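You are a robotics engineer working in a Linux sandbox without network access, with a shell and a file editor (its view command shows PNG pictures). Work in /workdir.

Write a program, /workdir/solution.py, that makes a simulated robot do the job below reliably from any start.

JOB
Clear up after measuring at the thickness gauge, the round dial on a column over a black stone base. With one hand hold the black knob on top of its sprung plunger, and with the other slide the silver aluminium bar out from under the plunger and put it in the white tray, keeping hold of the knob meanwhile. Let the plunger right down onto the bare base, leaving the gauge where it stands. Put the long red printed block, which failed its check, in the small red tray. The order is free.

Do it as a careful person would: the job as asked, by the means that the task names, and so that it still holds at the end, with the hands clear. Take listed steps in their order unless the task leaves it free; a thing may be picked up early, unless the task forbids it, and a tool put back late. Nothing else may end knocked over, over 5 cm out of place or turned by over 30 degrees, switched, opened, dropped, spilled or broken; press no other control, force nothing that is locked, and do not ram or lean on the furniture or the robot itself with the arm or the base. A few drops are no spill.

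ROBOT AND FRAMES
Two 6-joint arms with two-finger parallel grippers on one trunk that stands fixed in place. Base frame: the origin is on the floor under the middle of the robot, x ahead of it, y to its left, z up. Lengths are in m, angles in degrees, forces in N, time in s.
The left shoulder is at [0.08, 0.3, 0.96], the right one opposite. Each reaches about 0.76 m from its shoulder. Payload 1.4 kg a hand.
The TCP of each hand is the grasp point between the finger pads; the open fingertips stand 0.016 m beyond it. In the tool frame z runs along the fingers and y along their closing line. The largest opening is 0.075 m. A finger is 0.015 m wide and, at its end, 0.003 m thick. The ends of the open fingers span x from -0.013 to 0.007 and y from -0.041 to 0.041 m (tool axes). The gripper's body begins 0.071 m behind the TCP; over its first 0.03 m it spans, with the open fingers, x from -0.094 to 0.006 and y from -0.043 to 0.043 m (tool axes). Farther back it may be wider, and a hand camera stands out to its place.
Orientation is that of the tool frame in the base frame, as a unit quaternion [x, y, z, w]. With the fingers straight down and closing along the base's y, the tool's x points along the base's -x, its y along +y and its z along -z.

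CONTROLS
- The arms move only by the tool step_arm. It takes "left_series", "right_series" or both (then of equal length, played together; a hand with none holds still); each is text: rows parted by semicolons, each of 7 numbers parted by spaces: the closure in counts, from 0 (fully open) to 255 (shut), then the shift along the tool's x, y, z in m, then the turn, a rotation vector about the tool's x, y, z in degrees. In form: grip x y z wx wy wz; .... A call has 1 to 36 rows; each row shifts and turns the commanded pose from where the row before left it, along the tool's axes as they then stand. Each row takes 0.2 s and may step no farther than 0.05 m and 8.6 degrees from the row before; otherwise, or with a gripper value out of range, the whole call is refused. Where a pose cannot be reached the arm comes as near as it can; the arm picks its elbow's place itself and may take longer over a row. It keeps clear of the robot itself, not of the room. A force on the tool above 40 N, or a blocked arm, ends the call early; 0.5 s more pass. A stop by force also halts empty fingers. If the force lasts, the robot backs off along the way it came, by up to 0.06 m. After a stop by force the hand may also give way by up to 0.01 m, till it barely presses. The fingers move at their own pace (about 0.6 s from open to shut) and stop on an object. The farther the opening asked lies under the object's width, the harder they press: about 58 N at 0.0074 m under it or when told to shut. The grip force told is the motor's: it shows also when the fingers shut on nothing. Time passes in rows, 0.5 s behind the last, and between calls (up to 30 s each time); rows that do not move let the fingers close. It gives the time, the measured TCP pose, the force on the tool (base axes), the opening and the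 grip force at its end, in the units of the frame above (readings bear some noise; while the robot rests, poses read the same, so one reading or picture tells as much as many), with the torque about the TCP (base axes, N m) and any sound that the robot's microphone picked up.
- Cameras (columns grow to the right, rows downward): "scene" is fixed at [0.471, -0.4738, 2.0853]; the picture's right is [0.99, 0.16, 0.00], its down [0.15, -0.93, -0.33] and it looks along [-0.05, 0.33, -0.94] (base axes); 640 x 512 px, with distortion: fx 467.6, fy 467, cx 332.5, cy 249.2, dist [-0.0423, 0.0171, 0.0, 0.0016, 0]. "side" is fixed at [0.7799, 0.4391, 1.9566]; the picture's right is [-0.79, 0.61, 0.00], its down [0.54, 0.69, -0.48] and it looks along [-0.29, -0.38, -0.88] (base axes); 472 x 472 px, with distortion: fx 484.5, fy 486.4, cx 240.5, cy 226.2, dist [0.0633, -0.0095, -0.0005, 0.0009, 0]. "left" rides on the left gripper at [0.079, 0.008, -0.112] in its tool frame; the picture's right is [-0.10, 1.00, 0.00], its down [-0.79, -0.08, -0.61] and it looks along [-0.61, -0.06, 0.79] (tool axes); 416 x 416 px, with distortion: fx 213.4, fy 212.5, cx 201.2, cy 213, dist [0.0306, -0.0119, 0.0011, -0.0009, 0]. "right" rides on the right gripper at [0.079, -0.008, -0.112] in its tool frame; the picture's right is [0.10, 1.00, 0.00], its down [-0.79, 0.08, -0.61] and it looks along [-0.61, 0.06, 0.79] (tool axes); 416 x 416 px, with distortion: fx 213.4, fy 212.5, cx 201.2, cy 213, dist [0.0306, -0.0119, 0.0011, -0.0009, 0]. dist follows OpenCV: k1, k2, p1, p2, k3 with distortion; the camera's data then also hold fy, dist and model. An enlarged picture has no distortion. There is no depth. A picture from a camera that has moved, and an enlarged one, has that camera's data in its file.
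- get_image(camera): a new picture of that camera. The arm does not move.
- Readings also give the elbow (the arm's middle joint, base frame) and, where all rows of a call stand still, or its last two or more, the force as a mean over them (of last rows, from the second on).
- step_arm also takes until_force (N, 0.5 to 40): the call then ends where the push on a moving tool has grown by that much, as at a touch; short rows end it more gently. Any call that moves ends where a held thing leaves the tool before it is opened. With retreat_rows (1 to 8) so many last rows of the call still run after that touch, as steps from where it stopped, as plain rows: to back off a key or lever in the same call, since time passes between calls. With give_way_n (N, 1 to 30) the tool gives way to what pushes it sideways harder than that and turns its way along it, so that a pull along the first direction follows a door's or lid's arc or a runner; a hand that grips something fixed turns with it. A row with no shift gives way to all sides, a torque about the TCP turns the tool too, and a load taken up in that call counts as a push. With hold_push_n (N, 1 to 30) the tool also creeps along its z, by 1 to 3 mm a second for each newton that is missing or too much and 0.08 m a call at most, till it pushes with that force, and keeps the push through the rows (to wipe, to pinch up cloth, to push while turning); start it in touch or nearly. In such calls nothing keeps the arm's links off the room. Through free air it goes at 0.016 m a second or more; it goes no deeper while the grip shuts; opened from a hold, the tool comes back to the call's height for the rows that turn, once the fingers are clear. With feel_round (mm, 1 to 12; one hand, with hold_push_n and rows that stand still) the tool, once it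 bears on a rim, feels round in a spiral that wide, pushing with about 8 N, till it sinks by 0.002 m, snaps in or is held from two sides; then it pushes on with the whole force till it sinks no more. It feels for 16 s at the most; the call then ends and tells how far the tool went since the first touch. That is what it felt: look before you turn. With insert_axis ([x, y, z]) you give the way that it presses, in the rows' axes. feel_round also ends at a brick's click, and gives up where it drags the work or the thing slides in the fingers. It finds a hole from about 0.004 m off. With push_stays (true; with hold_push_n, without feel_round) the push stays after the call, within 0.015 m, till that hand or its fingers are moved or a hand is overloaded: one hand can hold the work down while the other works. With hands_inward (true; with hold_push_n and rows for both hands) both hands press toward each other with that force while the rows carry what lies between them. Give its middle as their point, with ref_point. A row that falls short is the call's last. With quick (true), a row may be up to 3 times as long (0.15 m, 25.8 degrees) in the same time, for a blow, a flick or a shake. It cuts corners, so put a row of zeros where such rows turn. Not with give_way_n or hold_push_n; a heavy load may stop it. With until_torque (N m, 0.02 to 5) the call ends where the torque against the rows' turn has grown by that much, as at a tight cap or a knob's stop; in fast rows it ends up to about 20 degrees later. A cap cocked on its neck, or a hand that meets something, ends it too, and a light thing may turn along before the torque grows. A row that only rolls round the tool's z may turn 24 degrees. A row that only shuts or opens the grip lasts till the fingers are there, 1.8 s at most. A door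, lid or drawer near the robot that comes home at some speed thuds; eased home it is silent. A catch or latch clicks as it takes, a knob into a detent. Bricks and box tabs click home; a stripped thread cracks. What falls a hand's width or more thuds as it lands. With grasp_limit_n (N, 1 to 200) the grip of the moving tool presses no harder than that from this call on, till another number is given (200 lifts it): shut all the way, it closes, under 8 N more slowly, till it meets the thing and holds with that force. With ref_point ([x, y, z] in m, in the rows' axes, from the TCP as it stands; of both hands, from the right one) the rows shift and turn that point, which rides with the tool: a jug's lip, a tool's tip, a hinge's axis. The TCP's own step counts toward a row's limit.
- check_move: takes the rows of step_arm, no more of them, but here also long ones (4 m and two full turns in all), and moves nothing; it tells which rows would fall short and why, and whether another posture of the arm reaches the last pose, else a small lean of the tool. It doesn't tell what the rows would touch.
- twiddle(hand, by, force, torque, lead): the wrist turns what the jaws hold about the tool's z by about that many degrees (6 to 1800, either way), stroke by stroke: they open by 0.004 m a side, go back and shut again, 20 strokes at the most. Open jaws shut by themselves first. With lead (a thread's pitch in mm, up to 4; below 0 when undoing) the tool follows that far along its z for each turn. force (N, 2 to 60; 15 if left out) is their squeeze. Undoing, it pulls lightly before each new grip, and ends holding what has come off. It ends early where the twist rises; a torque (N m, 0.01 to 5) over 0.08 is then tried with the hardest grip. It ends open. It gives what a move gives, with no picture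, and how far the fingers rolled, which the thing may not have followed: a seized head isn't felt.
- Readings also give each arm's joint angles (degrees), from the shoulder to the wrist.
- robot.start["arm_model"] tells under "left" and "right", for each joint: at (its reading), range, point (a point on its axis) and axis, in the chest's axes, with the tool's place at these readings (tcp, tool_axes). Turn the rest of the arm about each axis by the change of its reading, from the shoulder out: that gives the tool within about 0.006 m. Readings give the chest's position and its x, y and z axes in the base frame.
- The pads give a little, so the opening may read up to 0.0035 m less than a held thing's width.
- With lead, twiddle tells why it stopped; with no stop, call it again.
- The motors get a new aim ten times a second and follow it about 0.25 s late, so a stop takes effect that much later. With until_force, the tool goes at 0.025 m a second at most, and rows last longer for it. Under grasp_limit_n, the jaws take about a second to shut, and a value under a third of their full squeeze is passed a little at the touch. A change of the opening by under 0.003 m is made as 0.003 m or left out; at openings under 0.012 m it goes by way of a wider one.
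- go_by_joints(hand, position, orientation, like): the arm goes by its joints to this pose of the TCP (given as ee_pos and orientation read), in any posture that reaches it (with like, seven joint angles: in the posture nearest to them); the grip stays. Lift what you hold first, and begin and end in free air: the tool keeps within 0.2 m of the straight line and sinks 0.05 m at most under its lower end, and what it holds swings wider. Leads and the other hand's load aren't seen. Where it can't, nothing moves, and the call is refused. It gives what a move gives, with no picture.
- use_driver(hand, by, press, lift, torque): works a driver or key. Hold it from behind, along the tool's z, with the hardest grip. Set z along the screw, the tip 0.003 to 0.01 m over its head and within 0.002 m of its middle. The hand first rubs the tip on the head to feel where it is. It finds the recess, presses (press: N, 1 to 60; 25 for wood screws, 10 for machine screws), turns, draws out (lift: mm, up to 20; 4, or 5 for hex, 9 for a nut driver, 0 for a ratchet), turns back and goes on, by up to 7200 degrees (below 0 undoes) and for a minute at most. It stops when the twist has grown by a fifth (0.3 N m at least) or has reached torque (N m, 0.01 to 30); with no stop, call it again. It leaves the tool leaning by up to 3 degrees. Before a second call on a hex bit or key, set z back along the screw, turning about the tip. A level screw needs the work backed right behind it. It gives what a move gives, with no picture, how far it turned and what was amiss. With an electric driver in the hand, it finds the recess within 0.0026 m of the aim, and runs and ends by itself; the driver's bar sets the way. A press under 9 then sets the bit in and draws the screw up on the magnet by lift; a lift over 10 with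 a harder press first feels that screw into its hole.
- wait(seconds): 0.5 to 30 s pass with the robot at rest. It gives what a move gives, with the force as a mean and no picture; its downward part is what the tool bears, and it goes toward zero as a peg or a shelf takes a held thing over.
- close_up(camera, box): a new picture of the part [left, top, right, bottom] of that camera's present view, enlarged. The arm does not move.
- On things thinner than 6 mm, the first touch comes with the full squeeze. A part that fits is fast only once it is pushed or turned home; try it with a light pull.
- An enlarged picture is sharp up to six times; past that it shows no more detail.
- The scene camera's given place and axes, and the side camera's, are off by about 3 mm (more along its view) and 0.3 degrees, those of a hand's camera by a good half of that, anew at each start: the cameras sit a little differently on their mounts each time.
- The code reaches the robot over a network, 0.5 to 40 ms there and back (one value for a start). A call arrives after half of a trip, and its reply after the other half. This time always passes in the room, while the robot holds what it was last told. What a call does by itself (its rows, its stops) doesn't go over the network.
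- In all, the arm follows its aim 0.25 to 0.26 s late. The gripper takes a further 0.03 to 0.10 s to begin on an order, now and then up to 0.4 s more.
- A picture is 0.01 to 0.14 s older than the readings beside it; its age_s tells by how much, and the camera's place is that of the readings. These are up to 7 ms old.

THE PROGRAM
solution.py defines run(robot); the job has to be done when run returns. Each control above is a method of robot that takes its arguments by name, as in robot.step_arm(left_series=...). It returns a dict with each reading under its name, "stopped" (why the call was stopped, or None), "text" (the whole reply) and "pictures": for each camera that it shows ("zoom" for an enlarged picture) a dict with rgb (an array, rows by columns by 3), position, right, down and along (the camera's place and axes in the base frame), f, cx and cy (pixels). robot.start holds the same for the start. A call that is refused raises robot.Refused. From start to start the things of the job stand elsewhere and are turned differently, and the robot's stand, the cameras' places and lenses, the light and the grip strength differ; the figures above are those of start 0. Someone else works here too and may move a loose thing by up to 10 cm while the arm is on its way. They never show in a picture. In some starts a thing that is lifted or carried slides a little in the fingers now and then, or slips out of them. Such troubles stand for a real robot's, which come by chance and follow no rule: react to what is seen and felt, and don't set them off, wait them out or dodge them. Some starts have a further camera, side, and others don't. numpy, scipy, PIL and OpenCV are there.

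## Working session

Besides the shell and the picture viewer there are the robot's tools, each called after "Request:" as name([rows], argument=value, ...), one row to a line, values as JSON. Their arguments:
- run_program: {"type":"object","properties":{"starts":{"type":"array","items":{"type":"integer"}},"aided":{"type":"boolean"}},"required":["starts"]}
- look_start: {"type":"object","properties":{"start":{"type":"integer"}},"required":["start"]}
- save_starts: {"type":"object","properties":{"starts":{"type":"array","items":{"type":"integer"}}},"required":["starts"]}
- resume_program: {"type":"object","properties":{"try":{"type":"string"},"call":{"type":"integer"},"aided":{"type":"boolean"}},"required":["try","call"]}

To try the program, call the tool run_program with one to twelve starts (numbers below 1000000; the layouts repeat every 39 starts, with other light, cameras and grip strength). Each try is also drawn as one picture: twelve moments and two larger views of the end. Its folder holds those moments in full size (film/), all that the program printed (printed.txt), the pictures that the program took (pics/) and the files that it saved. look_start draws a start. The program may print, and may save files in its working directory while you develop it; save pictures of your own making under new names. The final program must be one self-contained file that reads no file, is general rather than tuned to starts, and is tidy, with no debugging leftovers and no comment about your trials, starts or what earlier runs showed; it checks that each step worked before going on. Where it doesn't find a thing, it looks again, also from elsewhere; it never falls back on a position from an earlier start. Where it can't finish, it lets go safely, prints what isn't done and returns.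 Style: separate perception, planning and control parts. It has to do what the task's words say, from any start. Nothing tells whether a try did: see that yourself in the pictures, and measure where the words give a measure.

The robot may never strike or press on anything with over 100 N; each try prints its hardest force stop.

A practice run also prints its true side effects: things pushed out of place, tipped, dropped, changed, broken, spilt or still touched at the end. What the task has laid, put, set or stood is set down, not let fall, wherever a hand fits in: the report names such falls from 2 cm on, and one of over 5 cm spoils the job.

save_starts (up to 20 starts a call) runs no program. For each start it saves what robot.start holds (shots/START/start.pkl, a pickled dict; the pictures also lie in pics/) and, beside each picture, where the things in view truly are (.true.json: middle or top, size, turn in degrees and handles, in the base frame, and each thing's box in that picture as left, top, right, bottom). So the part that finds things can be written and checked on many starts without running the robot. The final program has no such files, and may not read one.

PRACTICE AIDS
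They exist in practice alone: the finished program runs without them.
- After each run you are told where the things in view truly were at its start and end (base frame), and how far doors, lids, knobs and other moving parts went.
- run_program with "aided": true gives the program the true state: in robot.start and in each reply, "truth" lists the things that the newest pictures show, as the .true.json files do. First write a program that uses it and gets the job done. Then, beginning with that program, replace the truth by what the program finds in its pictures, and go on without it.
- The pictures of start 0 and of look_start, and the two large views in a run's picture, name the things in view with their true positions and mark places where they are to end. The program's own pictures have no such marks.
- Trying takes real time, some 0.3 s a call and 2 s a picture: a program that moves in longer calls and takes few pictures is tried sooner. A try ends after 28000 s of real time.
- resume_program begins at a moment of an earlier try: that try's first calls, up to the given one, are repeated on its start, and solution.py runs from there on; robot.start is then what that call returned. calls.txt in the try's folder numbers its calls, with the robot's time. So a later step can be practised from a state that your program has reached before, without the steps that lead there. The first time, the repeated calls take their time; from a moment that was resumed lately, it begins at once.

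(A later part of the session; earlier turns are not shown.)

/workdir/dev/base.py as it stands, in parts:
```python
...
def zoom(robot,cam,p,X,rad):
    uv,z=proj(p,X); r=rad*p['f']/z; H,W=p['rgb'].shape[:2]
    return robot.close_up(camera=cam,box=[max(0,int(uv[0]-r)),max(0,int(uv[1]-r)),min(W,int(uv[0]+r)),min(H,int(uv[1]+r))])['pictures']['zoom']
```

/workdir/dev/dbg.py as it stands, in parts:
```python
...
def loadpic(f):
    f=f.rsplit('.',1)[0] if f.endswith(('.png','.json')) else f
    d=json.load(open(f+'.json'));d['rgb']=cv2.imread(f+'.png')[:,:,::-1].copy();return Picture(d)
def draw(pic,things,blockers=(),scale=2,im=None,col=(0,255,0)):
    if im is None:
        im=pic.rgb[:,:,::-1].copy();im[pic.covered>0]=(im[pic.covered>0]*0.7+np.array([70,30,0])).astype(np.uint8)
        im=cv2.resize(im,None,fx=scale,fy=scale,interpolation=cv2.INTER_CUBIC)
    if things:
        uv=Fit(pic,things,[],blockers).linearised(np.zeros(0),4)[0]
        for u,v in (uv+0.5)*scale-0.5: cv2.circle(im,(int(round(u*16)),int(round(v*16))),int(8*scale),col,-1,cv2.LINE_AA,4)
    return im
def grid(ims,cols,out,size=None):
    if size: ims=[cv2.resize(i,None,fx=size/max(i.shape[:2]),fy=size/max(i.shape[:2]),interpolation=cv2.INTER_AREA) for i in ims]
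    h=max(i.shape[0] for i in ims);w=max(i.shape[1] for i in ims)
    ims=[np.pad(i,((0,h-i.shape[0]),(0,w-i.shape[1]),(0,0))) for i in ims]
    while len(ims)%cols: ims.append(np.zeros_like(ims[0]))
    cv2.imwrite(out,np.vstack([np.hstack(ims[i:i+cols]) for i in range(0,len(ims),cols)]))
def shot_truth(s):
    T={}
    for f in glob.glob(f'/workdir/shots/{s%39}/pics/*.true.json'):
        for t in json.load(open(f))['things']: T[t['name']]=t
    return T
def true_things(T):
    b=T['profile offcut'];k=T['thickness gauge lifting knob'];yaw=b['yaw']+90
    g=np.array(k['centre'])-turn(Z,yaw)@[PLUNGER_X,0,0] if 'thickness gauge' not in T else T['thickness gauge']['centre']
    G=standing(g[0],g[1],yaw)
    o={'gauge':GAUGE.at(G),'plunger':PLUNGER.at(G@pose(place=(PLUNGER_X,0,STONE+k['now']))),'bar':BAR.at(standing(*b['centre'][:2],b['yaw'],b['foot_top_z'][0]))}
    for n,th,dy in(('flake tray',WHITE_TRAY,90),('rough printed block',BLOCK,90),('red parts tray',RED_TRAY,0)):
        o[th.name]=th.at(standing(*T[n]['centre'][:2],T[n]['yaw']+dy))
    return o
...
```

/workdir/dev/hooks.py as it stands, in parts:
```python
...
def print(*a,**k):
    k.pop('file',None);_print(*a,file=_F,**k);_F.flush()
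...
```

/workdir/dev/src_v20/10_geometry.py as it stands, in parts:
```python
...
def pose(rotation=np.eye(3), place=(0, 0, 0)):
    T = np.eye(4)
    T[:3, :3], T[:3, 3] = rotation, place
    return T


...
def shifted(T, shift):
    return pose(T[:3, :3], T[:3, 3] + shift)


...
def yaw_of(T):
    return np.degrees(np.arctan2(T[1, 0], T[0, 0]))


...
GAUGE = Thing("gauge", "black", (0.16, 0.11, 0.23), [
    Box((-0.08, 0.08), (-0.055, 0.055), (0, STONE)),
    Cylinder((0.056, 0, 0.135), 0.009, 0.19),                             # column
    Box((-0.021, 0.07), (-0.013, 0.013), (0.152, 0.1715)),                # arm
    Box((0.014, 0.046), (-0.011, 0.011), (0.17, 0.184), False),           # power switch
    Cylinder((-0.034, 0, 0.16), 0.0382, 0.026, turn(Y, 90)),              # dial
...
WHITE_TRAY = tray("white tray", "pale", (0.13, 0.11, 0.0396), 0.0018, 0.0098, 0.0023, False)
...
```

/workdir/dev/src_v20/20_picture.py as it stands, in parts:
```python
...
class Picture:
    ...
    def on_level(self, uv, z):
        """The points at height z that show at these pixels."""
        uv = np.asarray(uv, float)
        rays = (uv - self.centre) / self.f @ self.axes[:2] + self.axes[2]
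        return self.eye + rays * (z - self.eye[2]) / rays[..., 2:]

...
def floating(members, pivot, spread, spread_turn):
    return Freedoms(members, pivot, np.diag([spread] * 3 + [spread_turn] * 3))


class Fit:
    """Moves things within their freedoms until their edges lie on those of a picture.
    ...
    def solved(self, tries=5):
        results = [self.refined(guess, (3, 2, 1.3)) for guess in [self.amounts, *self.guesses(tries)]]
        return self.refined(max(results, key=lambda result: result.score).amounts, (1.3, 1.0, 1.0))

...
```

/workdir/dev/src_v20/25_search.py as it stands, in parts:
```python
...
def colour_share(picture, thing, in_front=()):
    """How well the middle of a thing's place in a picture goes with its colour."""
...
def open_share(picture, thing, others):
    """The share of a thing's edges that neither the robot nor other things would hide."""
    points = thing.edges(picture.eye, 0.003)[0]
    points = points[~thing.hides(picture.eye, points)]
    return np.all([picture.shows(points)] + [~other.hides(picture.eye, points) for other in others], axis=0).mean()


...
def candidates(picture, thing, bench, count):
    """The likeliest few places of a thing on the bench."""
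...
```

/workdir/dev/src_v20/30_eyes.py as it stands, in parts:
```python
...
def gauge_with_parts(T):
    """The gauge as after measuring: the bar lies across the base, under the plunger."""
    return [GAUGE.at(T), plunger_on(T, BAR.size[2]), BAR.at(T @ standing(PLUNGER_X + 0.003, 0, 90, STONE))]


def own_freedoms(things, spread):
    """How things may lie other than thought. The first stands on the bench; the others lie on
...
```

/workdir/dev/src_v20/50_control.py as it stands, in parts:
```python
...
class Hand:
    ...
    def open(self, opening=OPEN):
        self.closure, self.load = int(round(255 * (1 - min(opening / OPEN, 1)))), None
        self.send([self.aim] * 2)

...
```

View /workdir/view/a.png

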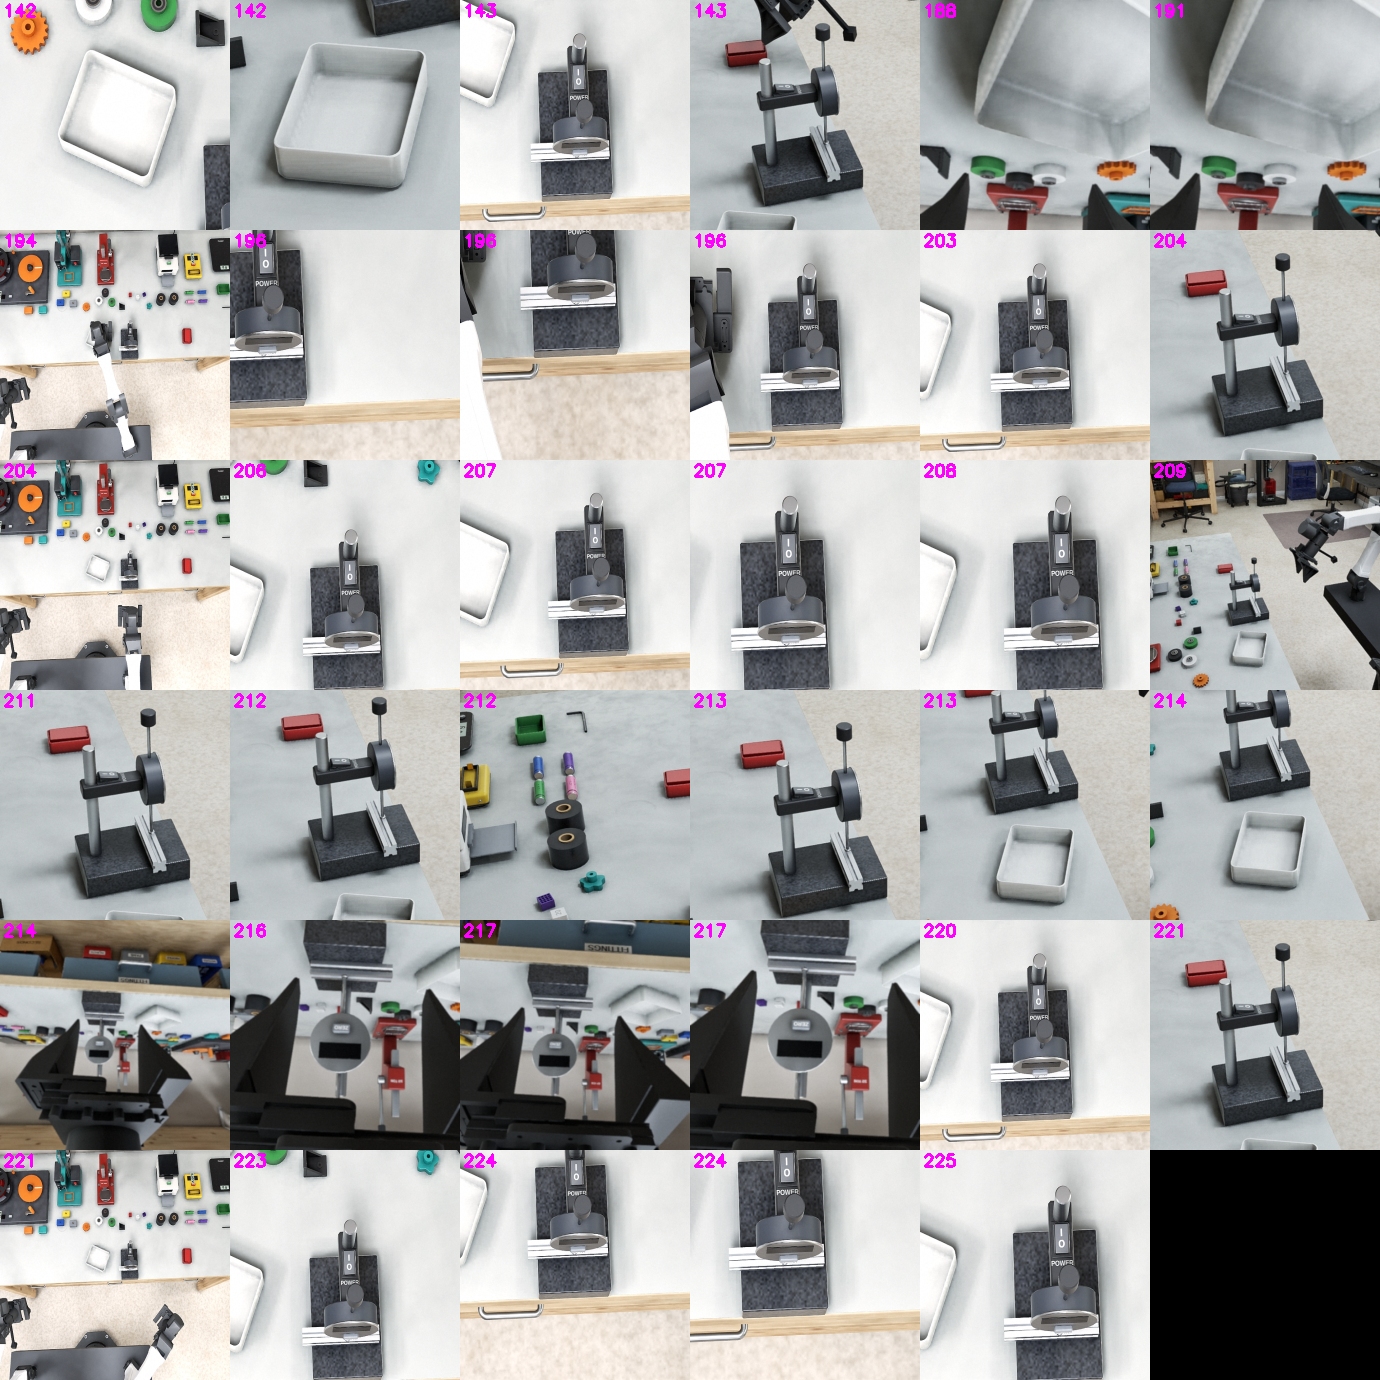

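```bash
cd /workdir/dev; export OMP_NUM_THREADS=1 PYTHONPATH=.:$PYTHONPATH; cat src/10_geometry.py
```

```text
"""Clears up at the thickness gauge: the red block goes into the red tray; then one hand holds the
plunger's knob while the other slides the bar out and lays it in the white tray, and the plunger is
let down onto the base.

Geometry    poses, the shapes of the things and the arms' kinematics.
Perception  fits those shapes to the edges in pictures. The fixed cameras find the things; a hand's
            camera measures where the hand truly is beside them, and how its load sits.
Planning    free paths, grasps, ways into a tray, and where to bring a tray that is too far off.
Control     moves the soft arms in short corrected steps, and checks each skill as it goes.

Lengths are in m and angles in degrees; a pose is a 4 x 4 matrix, in the base frame unless said otherwise.
"""

import collections
import contextlib
import copy
import itertools

import cv2
import numpy as np
from scipy.spatial.transform import Rotation

# ======================================================================================
# Geometry: poses, solids and the shapes of the things
# ======================================================================================

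BENCH = 0.86                       # height of the bench top
X, Y, Z = np.eye(3)


def turn(axis, degrees):
    """Rotation matrix about a unit axis."""
    return cv2.Rodrigues(np.radians(degrees) * np.asarray(axis, float))[0]


def pose(rotation=np.eye(3), place=(0, 0, 0)):
    T = np.eye(4)
    T[:3, :3], T[:3, 3] = rotation, place
    return T


def standing(x, y, yaw, z=BENCH):
    return pose(turn(Z, yaw), (x, y, z))


def inverse(T):
    return pose(T[:3, :3].T, -T[:3, :3].T @ T[:3, 3])


def apply(T, points):
    return np.asarray(points) @ T[:3, :3].T + T[:3, 3]


def shifted(T, shift):
    return pose(T[:3, :3], T[:3, 3] + shift)


def swivel(point, degrees, axis=Z):
    """A turn about a line through a point, by default the upright one."""
    rotation = turn(axis, degrees)
    return pose(rotation, point - rotation @ point)


def yaw_of(T):
    return np.degrees(np.arctan2(T[1, 0], T[0, 0]))


def difference(A, B):
    """The shift (m) and the rotation vector (degrees) that lead from A to B, in base axes."""
    spin = Rotation.from_matrix(B[:3, :3] @ A[:3, :3].T).as_rotvec()
    return B[:3, 3] - A[:3, 3], np.degrees(spin)


def apart(A, B):
    shift, spin = difference(A, B)
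    return np.linalg.norm(shift), np.linalg.norm(spin)


def moved(T, shift, spin):
    return pose(turn(spin, 1) @ T[:3, :3], T[:3, 3] + shift)


def between(A, B, share):
    shift, spin = difference(A, B)
    return moved(A, share * shift, share * spin)


def along_line(a, b, spacing):
    """Evenly spread points on a line, each with the line's direction."""
    a, b = np.asarray(a, float), np.asarray(b, float)
    length = np.linalg.norm(b - a)
    count = max(1, int(length / spacing))
    points = a + np.outer((np.arange(count) + 0.5) / count, b - a)
    return np.hstack([points, np.tile((b - a) / length, (count, 1))])


def along_outline(half_x, half_y, radius, z, spacing):
    """Points and directions round a level rectangle with rounded corners (or a circle)."""
    samples = []
    cx, cy = half_x - radius, half_y - radius
    centres = np.array([(cx, cy, z), (-cx, cy, z), (-cx, -cy, z), (cx, -cy, z)])
    count = max(1, int(radius * np.pi / 2 / spacing))
    for k in range(4):
        angle = (k + (np.arange(count) + 0.5) / count) * np.pi / 2
        out = np.stack([np.cos(angle), np.sin(angle), 0 * angle], 1)
        samples.append(np.hstack([centres[k] + radius * out, np.cross(Z, out)]))
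        side = radius * turn(Z, 90 * (k + 1))[:, 0]
        a, b = centres[k] + side, centres[(k + 1) % 4] + side
        if np.linalg.norm(b - a) > spacing:
            samples.append(along_line(a, b, spacing))
    return np.vstack(samples)


class Box:
    """A box, given by its extents in the frame of its thing, or in a frame set in that."""

    def __init__(self, x, y, z, drawn=True, frame=np.eye(4)):
        extent = np.array([x, y, z], float)
        self.frame = frame @ pose(place=extent.mean(1))
        self.half = (extent[:, 1] - extent[:, 0]) / 2
        self.drawn = drawn

    def corners(self):
        return apply(self.frame, self.half * list(itertools.product((-1, 1), repeat=3)))

    def excess(self, p):
        return np.abs(p) - self.half

    def distance(self, points):
        over = self.excess(apply(inverse(self.frame), points))
        return np.linalg.norm(np.maximum(over, 0), axis=1) + np.minimum(over.max(1), 0)

    def passage(self, eye, rays, half):
        """Where rays from the eye enter and leave, as shares of their length."""
        a, b = (-half - eye) / rays, (half - eye) / rays
        return np.minimum(a, b).max(1), np.maximum(a, b).min(1)

    def hides(self, eye, points):
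        to_own = inverse(self.frame)
        eye = apply(to_own, eye)
        rays = apply(to_own, points) - eye + 1e-9
        enter, leave = self.passage(eye, rays, np.maximum(self.half - 0.0003, 0.0002))
        return (enter < leave) & (enter < 1) & (leave > 0)

    def own_edges(self, eye, spacing):
        lines = []
        for axis in range(3):
            for signs in itertools.product((-1, 1), repeat=2):
                middle = np.insert(signs, axis, 0) * self.half
                reach = np.eye(3)[axis] * max(self.half[axis] - 0.0015, 0.0005)
                lines.append(along_line(middle - reach, middle + reach, spacing))
        return np.vstack(lines)

    def edges(self, eye, spacing):
        own = self.own_edges(apply(inverse(self.frame), eye), spacing)
        return np.hstack([apply(self.frame, own[:, :3]), own[:, 3:] @ self.frame[:3, :3].T])


class Cylinder(Box):
    """A cylinder, upright unless it is given another rotation."""

    def __init__(self, centre, radius, length, rotation=np.eye(3)):
        self.frame = pose(rotation, centre)
        self.half = np.array([radius, radius, length / 2])
        self.drawn = True

    def excess(self, p):
        return np.stack([np.hypot(p[:, 0], p[:, 1]), np.abs(p[:, 2])], 1) - self.half[1:]

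    def passage(self, eye, rays, half):
        enter, leave = super().passage(eye, rays, half)
        a, b = (rays[:, :2] ** 2).sum(1), rays[:, :2] @ eye[:2]
        root = np.sqrt(np.maximum(b * b - a * (eye[:2] @ eye[:2] - half[0] ** 2), 0))
        return np.maximum(enter, (-b - root) / a), np.minimum(leave, (-b + root) / a)

    def own_edges(self, eye, spacing):
        radius, _, end = self.half
        lines = [along_outline(radius, radius, radius, z, spacing) for z in (-end, end)]
        away = np.hypot(eye[0], eye[1])
        if away > radius:
            for sign in (-1, 1):
                angle = np.arctan2(eye[1], eye[0]) + sign * np.arccos(radius / away)
                at = radius * np.array([np.cos(angle), np.sin(angle), 0])
                lines.append(along_line(at - end * Z, at + end * Z, spacing))
        return np.vstack(lines)


class Wire(Box):
    """A line through some points; it shows, but hides nothing."""

    def __init__(self, points):
        self.frame, self.points, self.drawn = pose(), points, True

    def hides(self, eye, points):
        return np.zeros(len(points), bool)

    def own_edges(self, eye, spacing):
        return np.vstack([along_line(a, b, spacing) for a, b in zip(self.points, self.points[1:])])


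class Fillet:
    """A rounded edge that runs level round a rectangle with rounded corners."""

    def __init__(self, half_x, half_y, rounding, z, radius):
        self.outline, self.radius = (half_x - radius, half_y - radius, rounding - radius, z), radius

    def edges(self, eye, spacing):
        line = along_outline(*self.outline, spacing)
        aside = np.cross(line[:, 3:], line[:, :3] - eye)
        aside = np.pad(self.radius * aside / np.linalg.norm(aside, axis=1, keepdims=True), ((0, 0), (0, 3)))
        return np.vstack([line + aside, line - aside]) if self.radius else line


class Flanks:
    """The upright silhouettes of a wall that runs round a rectangle with rounded corners."""

    def __init__(self, half_x, half_y, rounding, low, high):
        self.ring, self.rise = along_outline(half_x, half_y, rounding, low, 0.001)[:, :3], (high - low) * Z

    def edges(self, eye, spacing):
        rays = self.ring - eye
        bearing = np.arctan2(rays @ np.cross(Z, eye), -rays[:, :2] @ eye[:2])
        return np.vstack([along_line(at, at + self.rise, spacing)
                          for at in self.ring[[bearing.argmin(), bearing.argmax()]]])


class Thing:
    """Solids and further visible outlines, with a pose whose origin is the middle of the foot.
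    A tray also has points within its walls."""

    def __init__(self, name, colour, size, solids, outlines=(), walls=()):
        self.name, self.colour, self.size = name, colour, np.array(size)
        self.solids, self.outlines, self.walls = solids, list(outlines), walls
        self.pose = None

    def at(self, T):
        other = copy.copy(self)
        other.pose = T
        return other

    @property
    def middle(self):
        return apply(self.pose, self.size[2] / 2 * Z)

    @property
    def level(self):
        return bool(self.pose[2, 2] > np.cos(np.radians(6)))

    def resting(self, z=BENCH):
        """The thing as it would lie on a level surface right under it."""
        return self.at(standing(*self.middle[:2], yaw_of(self.pose), z))

    def tipped(self, axis, degrees):
        """The thing turned about one of its own axes, with its lowest corner as high as before."""
        other = self.at(swivel(self.middle, degrees, self.pose[:3, :3] @ axis) @ self.pose)
        return other.at(shifted(other.pose, (self.corners()[:, 2].min() - other.corners()[:, 2].min()) * Z))

    def corners(self):
        return apply(self.pose, np.vstack([solid.corners() for solid in self.solids]))

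    def distance(self, points):
        own = apply(inverse(self.pose), points)
        return np.min([solid.distance(own) for solid in self.solids], axis=0)

    def hides(self, eye, points):
        to_own = inverse(self.pose)
        eye, own = apply(to_own, eye), apply(to_own, points)
        return np.any([solid.hides(eye, own) for solid in self.solids], axis=0)

    def edges(self, eye, spacing):
        """Points on all edges that could show from the eye, and the edges' directions there."""
        eye = apply(inverse(self.pose), eye)
        parts = [solid for solid in self.solids if solid.drawn] + self.outlines
        own = np.vstack([part.edges(eye, spacing) for part in parts])
        return apply(self.pose, own[:, :3]), own[:, 3:] @ self.pose[:3, :3].T


def lies_in(thing, tray):
    """Whether a thing lies flat on the floor of a tray."""
    own = apply(inverse(tray.pose), thing.corners())
    return (np.abs(own[:, :2]) < tray.size[:2] / 2 + 0.002).all() and own[:, 2].max() < thing.size[2] + 0.01


def bedded(thing, tray):
    """A thing as it would lie flat on the floor of a tray, as near as can be to where it is."""
    own = inverse(tray.pose) @ thing.resting().pose
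    play = np.maximum(tray.size[:2] / 2 - TRAY_WALL - np.abs(own[:2, :2]) @ thing.size[:2] / 2, 0)
    return thing.at(tray.pose @ pose(own[:3, :3], (*np.clip(own[:2, 3], -play, play), TRAY_FLOOR)))


def overlap(things, others):
    """How deep the walls of trays reach into any of the things."""
    return max([0, *(-thing.distance(apply(tray.pose, tray.walls)).min() for tray in things + others
                     for thing in things if len(tray.walls) and not len(thing.walls))])


def is_over(thing, other):
    """Whether the middle of a thing is over the footprint of another."""
    return bool((np.abs(apply(inverse(other.pose), thing.middle)[:2]) < other.size[:2] / 2).all())


def lies_on(thing, other):
    return thing.level and is_over(thing, other)


def bearers(thing, others):
    """The nearest of the others, in a list, if the thing lies on or in it, or leans against it."""
    points = thing.edges(Z, 0.008)[0]
    under = [other for other in others if is_over(thing, other)]
    nearest = sorted(others, key=lambda other: other.distance(points).min())
    return (under or ([] if thing.level else nearest))[:1]


def tray(name, colour, size, wall, rounding, foot, floor_shows):
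    a, b, height = size[0] / 2, size[1] / 2, size[2]
    upright = (foot, height - wall / 4)
    solids = [Box((foot - a, a - foot), (foot - b, b - foot), (0, TRAY_FLOOR), False)]
    ring = np.array([(a, rounding - b), (a, b - rounding), (a - rounding, b), (rounding - a, b)])
    ring = np.vstack([ring, -ring])
    for start, (dx, dy) in zip(ring, np.roll(ring, -1, 0) - ring):
        frame = standing(*start, np.degrees(np.arctan2(dy, dx)), 0)
        solids.append(Box((0, np.hypot(dx, dy)), (0, wall), upright, False, frame))
    outlines = [Fillet(a, b, rounding, height - wall / 2, wall / 2), Fillet(a, b, rounding, foot, foot),
                Flanks(a, b, rounding, *upright)]
    if floor_shows:
        outlines.append(Fillet(a - wall, b - wall, rounding - wall, TRAY_FLOOR, 0))
    walls = [along_outline(a - wall / 2, b - wall / 2, rounding - wall / 2, z, 0.008)[:, :3]
             for z in (height / 2, height - wall / 2)]
    return Thing(name, colour, size, solids, outlines, np.vstack(walls))


def block(length, width, height):
    solid = Box((-length / 2, length / 2), (-width / 2, width / 2), (0, height))
    return Thing("block", "red", (length, width, height), [solid])


def slotted_bar(length, width):
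    """A square bar with a tapering slot along each side."""
    end, half = length / 2, width / 2
    side = half * np.array([(0, -1, 1), (0, -0.355, 1), (0, -0.2, 0.7), (0, 0.2, 0.7), (0, 0.355, 1)])
    profile = np.vstack([side @ turn(X, 90 * k) for k in range(4)]) + half * Z
    outlines = [Wire(np.vstack([profile, profile[:1]]) + x * X) for x in (-end, end)]
    outlines += [Wire([point - end * X, point + end * X]) for k, point in enumerate(profile) if k % 5 not in (2, 3)]
    return Thing("bar", "pale", (length, width, width), [Box((-end, end), (-half, half), (0, width), False)], outlines)


# The gauge's x points from the dial's face to the column. Its plunger is a thing of its
# own, with the origin under the foot.
STONE = 0.04                       # height of the gauge's base
PLUNGER_X = -0.033
KNOB_HEIGHT = 0.2045               # of the knob's middle over the plunger's foot
KNOB_WIDTH = 0.022
GAUGE = Thing("gauge", "black", (0.16, 0.11, 0.23), [
    Box((-0.08, 0.08), (-0.055, 0.055), (0, STONE)),
    Cylinder((0.056, 0, 0.135), 0.009, 0.19),                             # column
    Box((-0.021, 0.07), (-0.013, 0.013), (0.152, 0.1715)),                # arm
    Box((0.014, 0.046), (-0.011, 0.011), (0.17, 0.184), False),           # power switch
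    Cylinder((-0.034, 0, 0.16), 0.0382, 0.026, turn(Y, 90)),              # dial
    Box((-0.0478, -0.047), (-0.0265, 0.0265), (0.16, 0.182)),             # display
    Box((-0.053, -0.047), (-0.009, 0.009), (0.137, 0.149), False)])       # zero button
PLUNGER = Thing("plunger", "black", (KNOB_WIDTH, KNOB_WIDTH, 0.214), [
    Cylinder((0, 0, 0.0015), 0.004, 0.003),
    Cylinder((0, 0, 0.1), 0.0023, 0.192),
    Cylinder((0, 0, KNOB_HEIGHT), 0.0109, 0.018)])
BAR = slotted_bar(0.12, 0.02)
BLOCK, BLOCK_ON_SIDE = block(0.07, 0.04, 0.025), block(0.07, 0.025, 0.04)
TRAY_WALL, TRAY_FLOOR = 0.0023, 0.003
WHITE_TRAY = tray("white tray", "pale", (0.13, 0.11, 0.0396), 0.0018, 0.0098, 0.0023, False)
RED_TRAY = tray("red tray", "red", (0.08, 0.056, 0.026), TRAY_WALL, 0.0057, 0.0022, True)


def stances(kind):
    """The shapes that a thing has as it lies on one or another of its faces."""
    return [BLOCK, BLOCK_ON_SIDE] if kind.name == BLOCK.name else [kind]


def brim(thing):
    """The height of a thing; of the gauge, that of its base."""
    return min(thing.size[2], STONE)
```

```bash
cd /workdir/dev; export OMP_NUM_THREADS=1 PYTHONPATH=.:$PYTHONPATH; cat > /tmp/r823.py <<'E'
from dbg import *
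d='/workdir/runs/037_start823'
z=sorted(glob.glob(d+'/pics/*zoom.png'));cs=[(int(c[0]),float(c[1])) for c in map(str.split,open(d+'/calls.txt')) if c[3]=='close_up']
P={n:f for (n,t),f in zip(cs,z)}
T=true_things(shot_truth(823))
g=gauge_with_parts(shifted(T['gauge'].pose,np.array([0.002,-0.002,0])))
bench=g[0].pose@pose(place=-GAUGE.size[0]/2*X)
p=loadpic(P[123]);print(P[123])
C=candidates(p,WHITE_TRAY,bench,8)
for c in C: print(c.middle,yaw_of(c.pose),open_share(p,c,g))
ims=[draw(p,C,scale=1)]
for n in (124,125):
    q=loadpic(P[n]);c0=q.on_level(q.size/2,0.88);c=min(C,key=lambda c:np.linalg.norm(c.middle-c0));print(n,c0,c.middle)
    fit=Fit(q,[c],own_freedoms([c],0.008)+[floating([0],q.eye,0.004,0.15)],g).solved()
    print(fit.support,fit.seen,fit.clash,colour_share(q,fit.things[0]),fit.things[0].middle)
    ims.append(draw(q,fit.things,g,scale=1))
grid(ims,3,'/workdir/view/a.png',460)
E
python /tmp/r823.py
```

```text
/workdir/runs/037_start823/pics/146_zoom.png
[ 0.5607 -0.3213  0.8798] 0.2955577468005033 0.48578811369509045
[ 0.6095 -0.3212  0.8798] 0.2450960458797221 0.3333333333333333
[ 0.5506 -0.2438  0.8798] 17.341503295659425 0.7364341085271318
[ 0.6407 -0.3217  0.8798] -2.4291635433863066 0.4792746113989637
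[ 0.6487 -0.1232  0.8798] 3.399023597585782 1.0
[ 0.6456 -0.1519  0.8798] -79.94915240551722 1.0
[ 0.6134 -0.2847  0.8798] -89.05407420006044 0.49859943977591037
[ 0.6355 -0.263   0.8798] -3.2224270437819067 0.6136363636363636
124 [ 0.5623 -0.4309  0.88  ] [ 0.5607 -0.3213  0.8798]
[0.656] [210] 0.0 0.84333056 [ 0.5474 -0.322   0.8791]
125 [ 0.5106 -0.321   0.88  ] [ 0.5607 -0.3213  0.8798]
[0.7506] [425] 0.0 0.75736344 [ 0.5664 -0.3218  0.8848]
```

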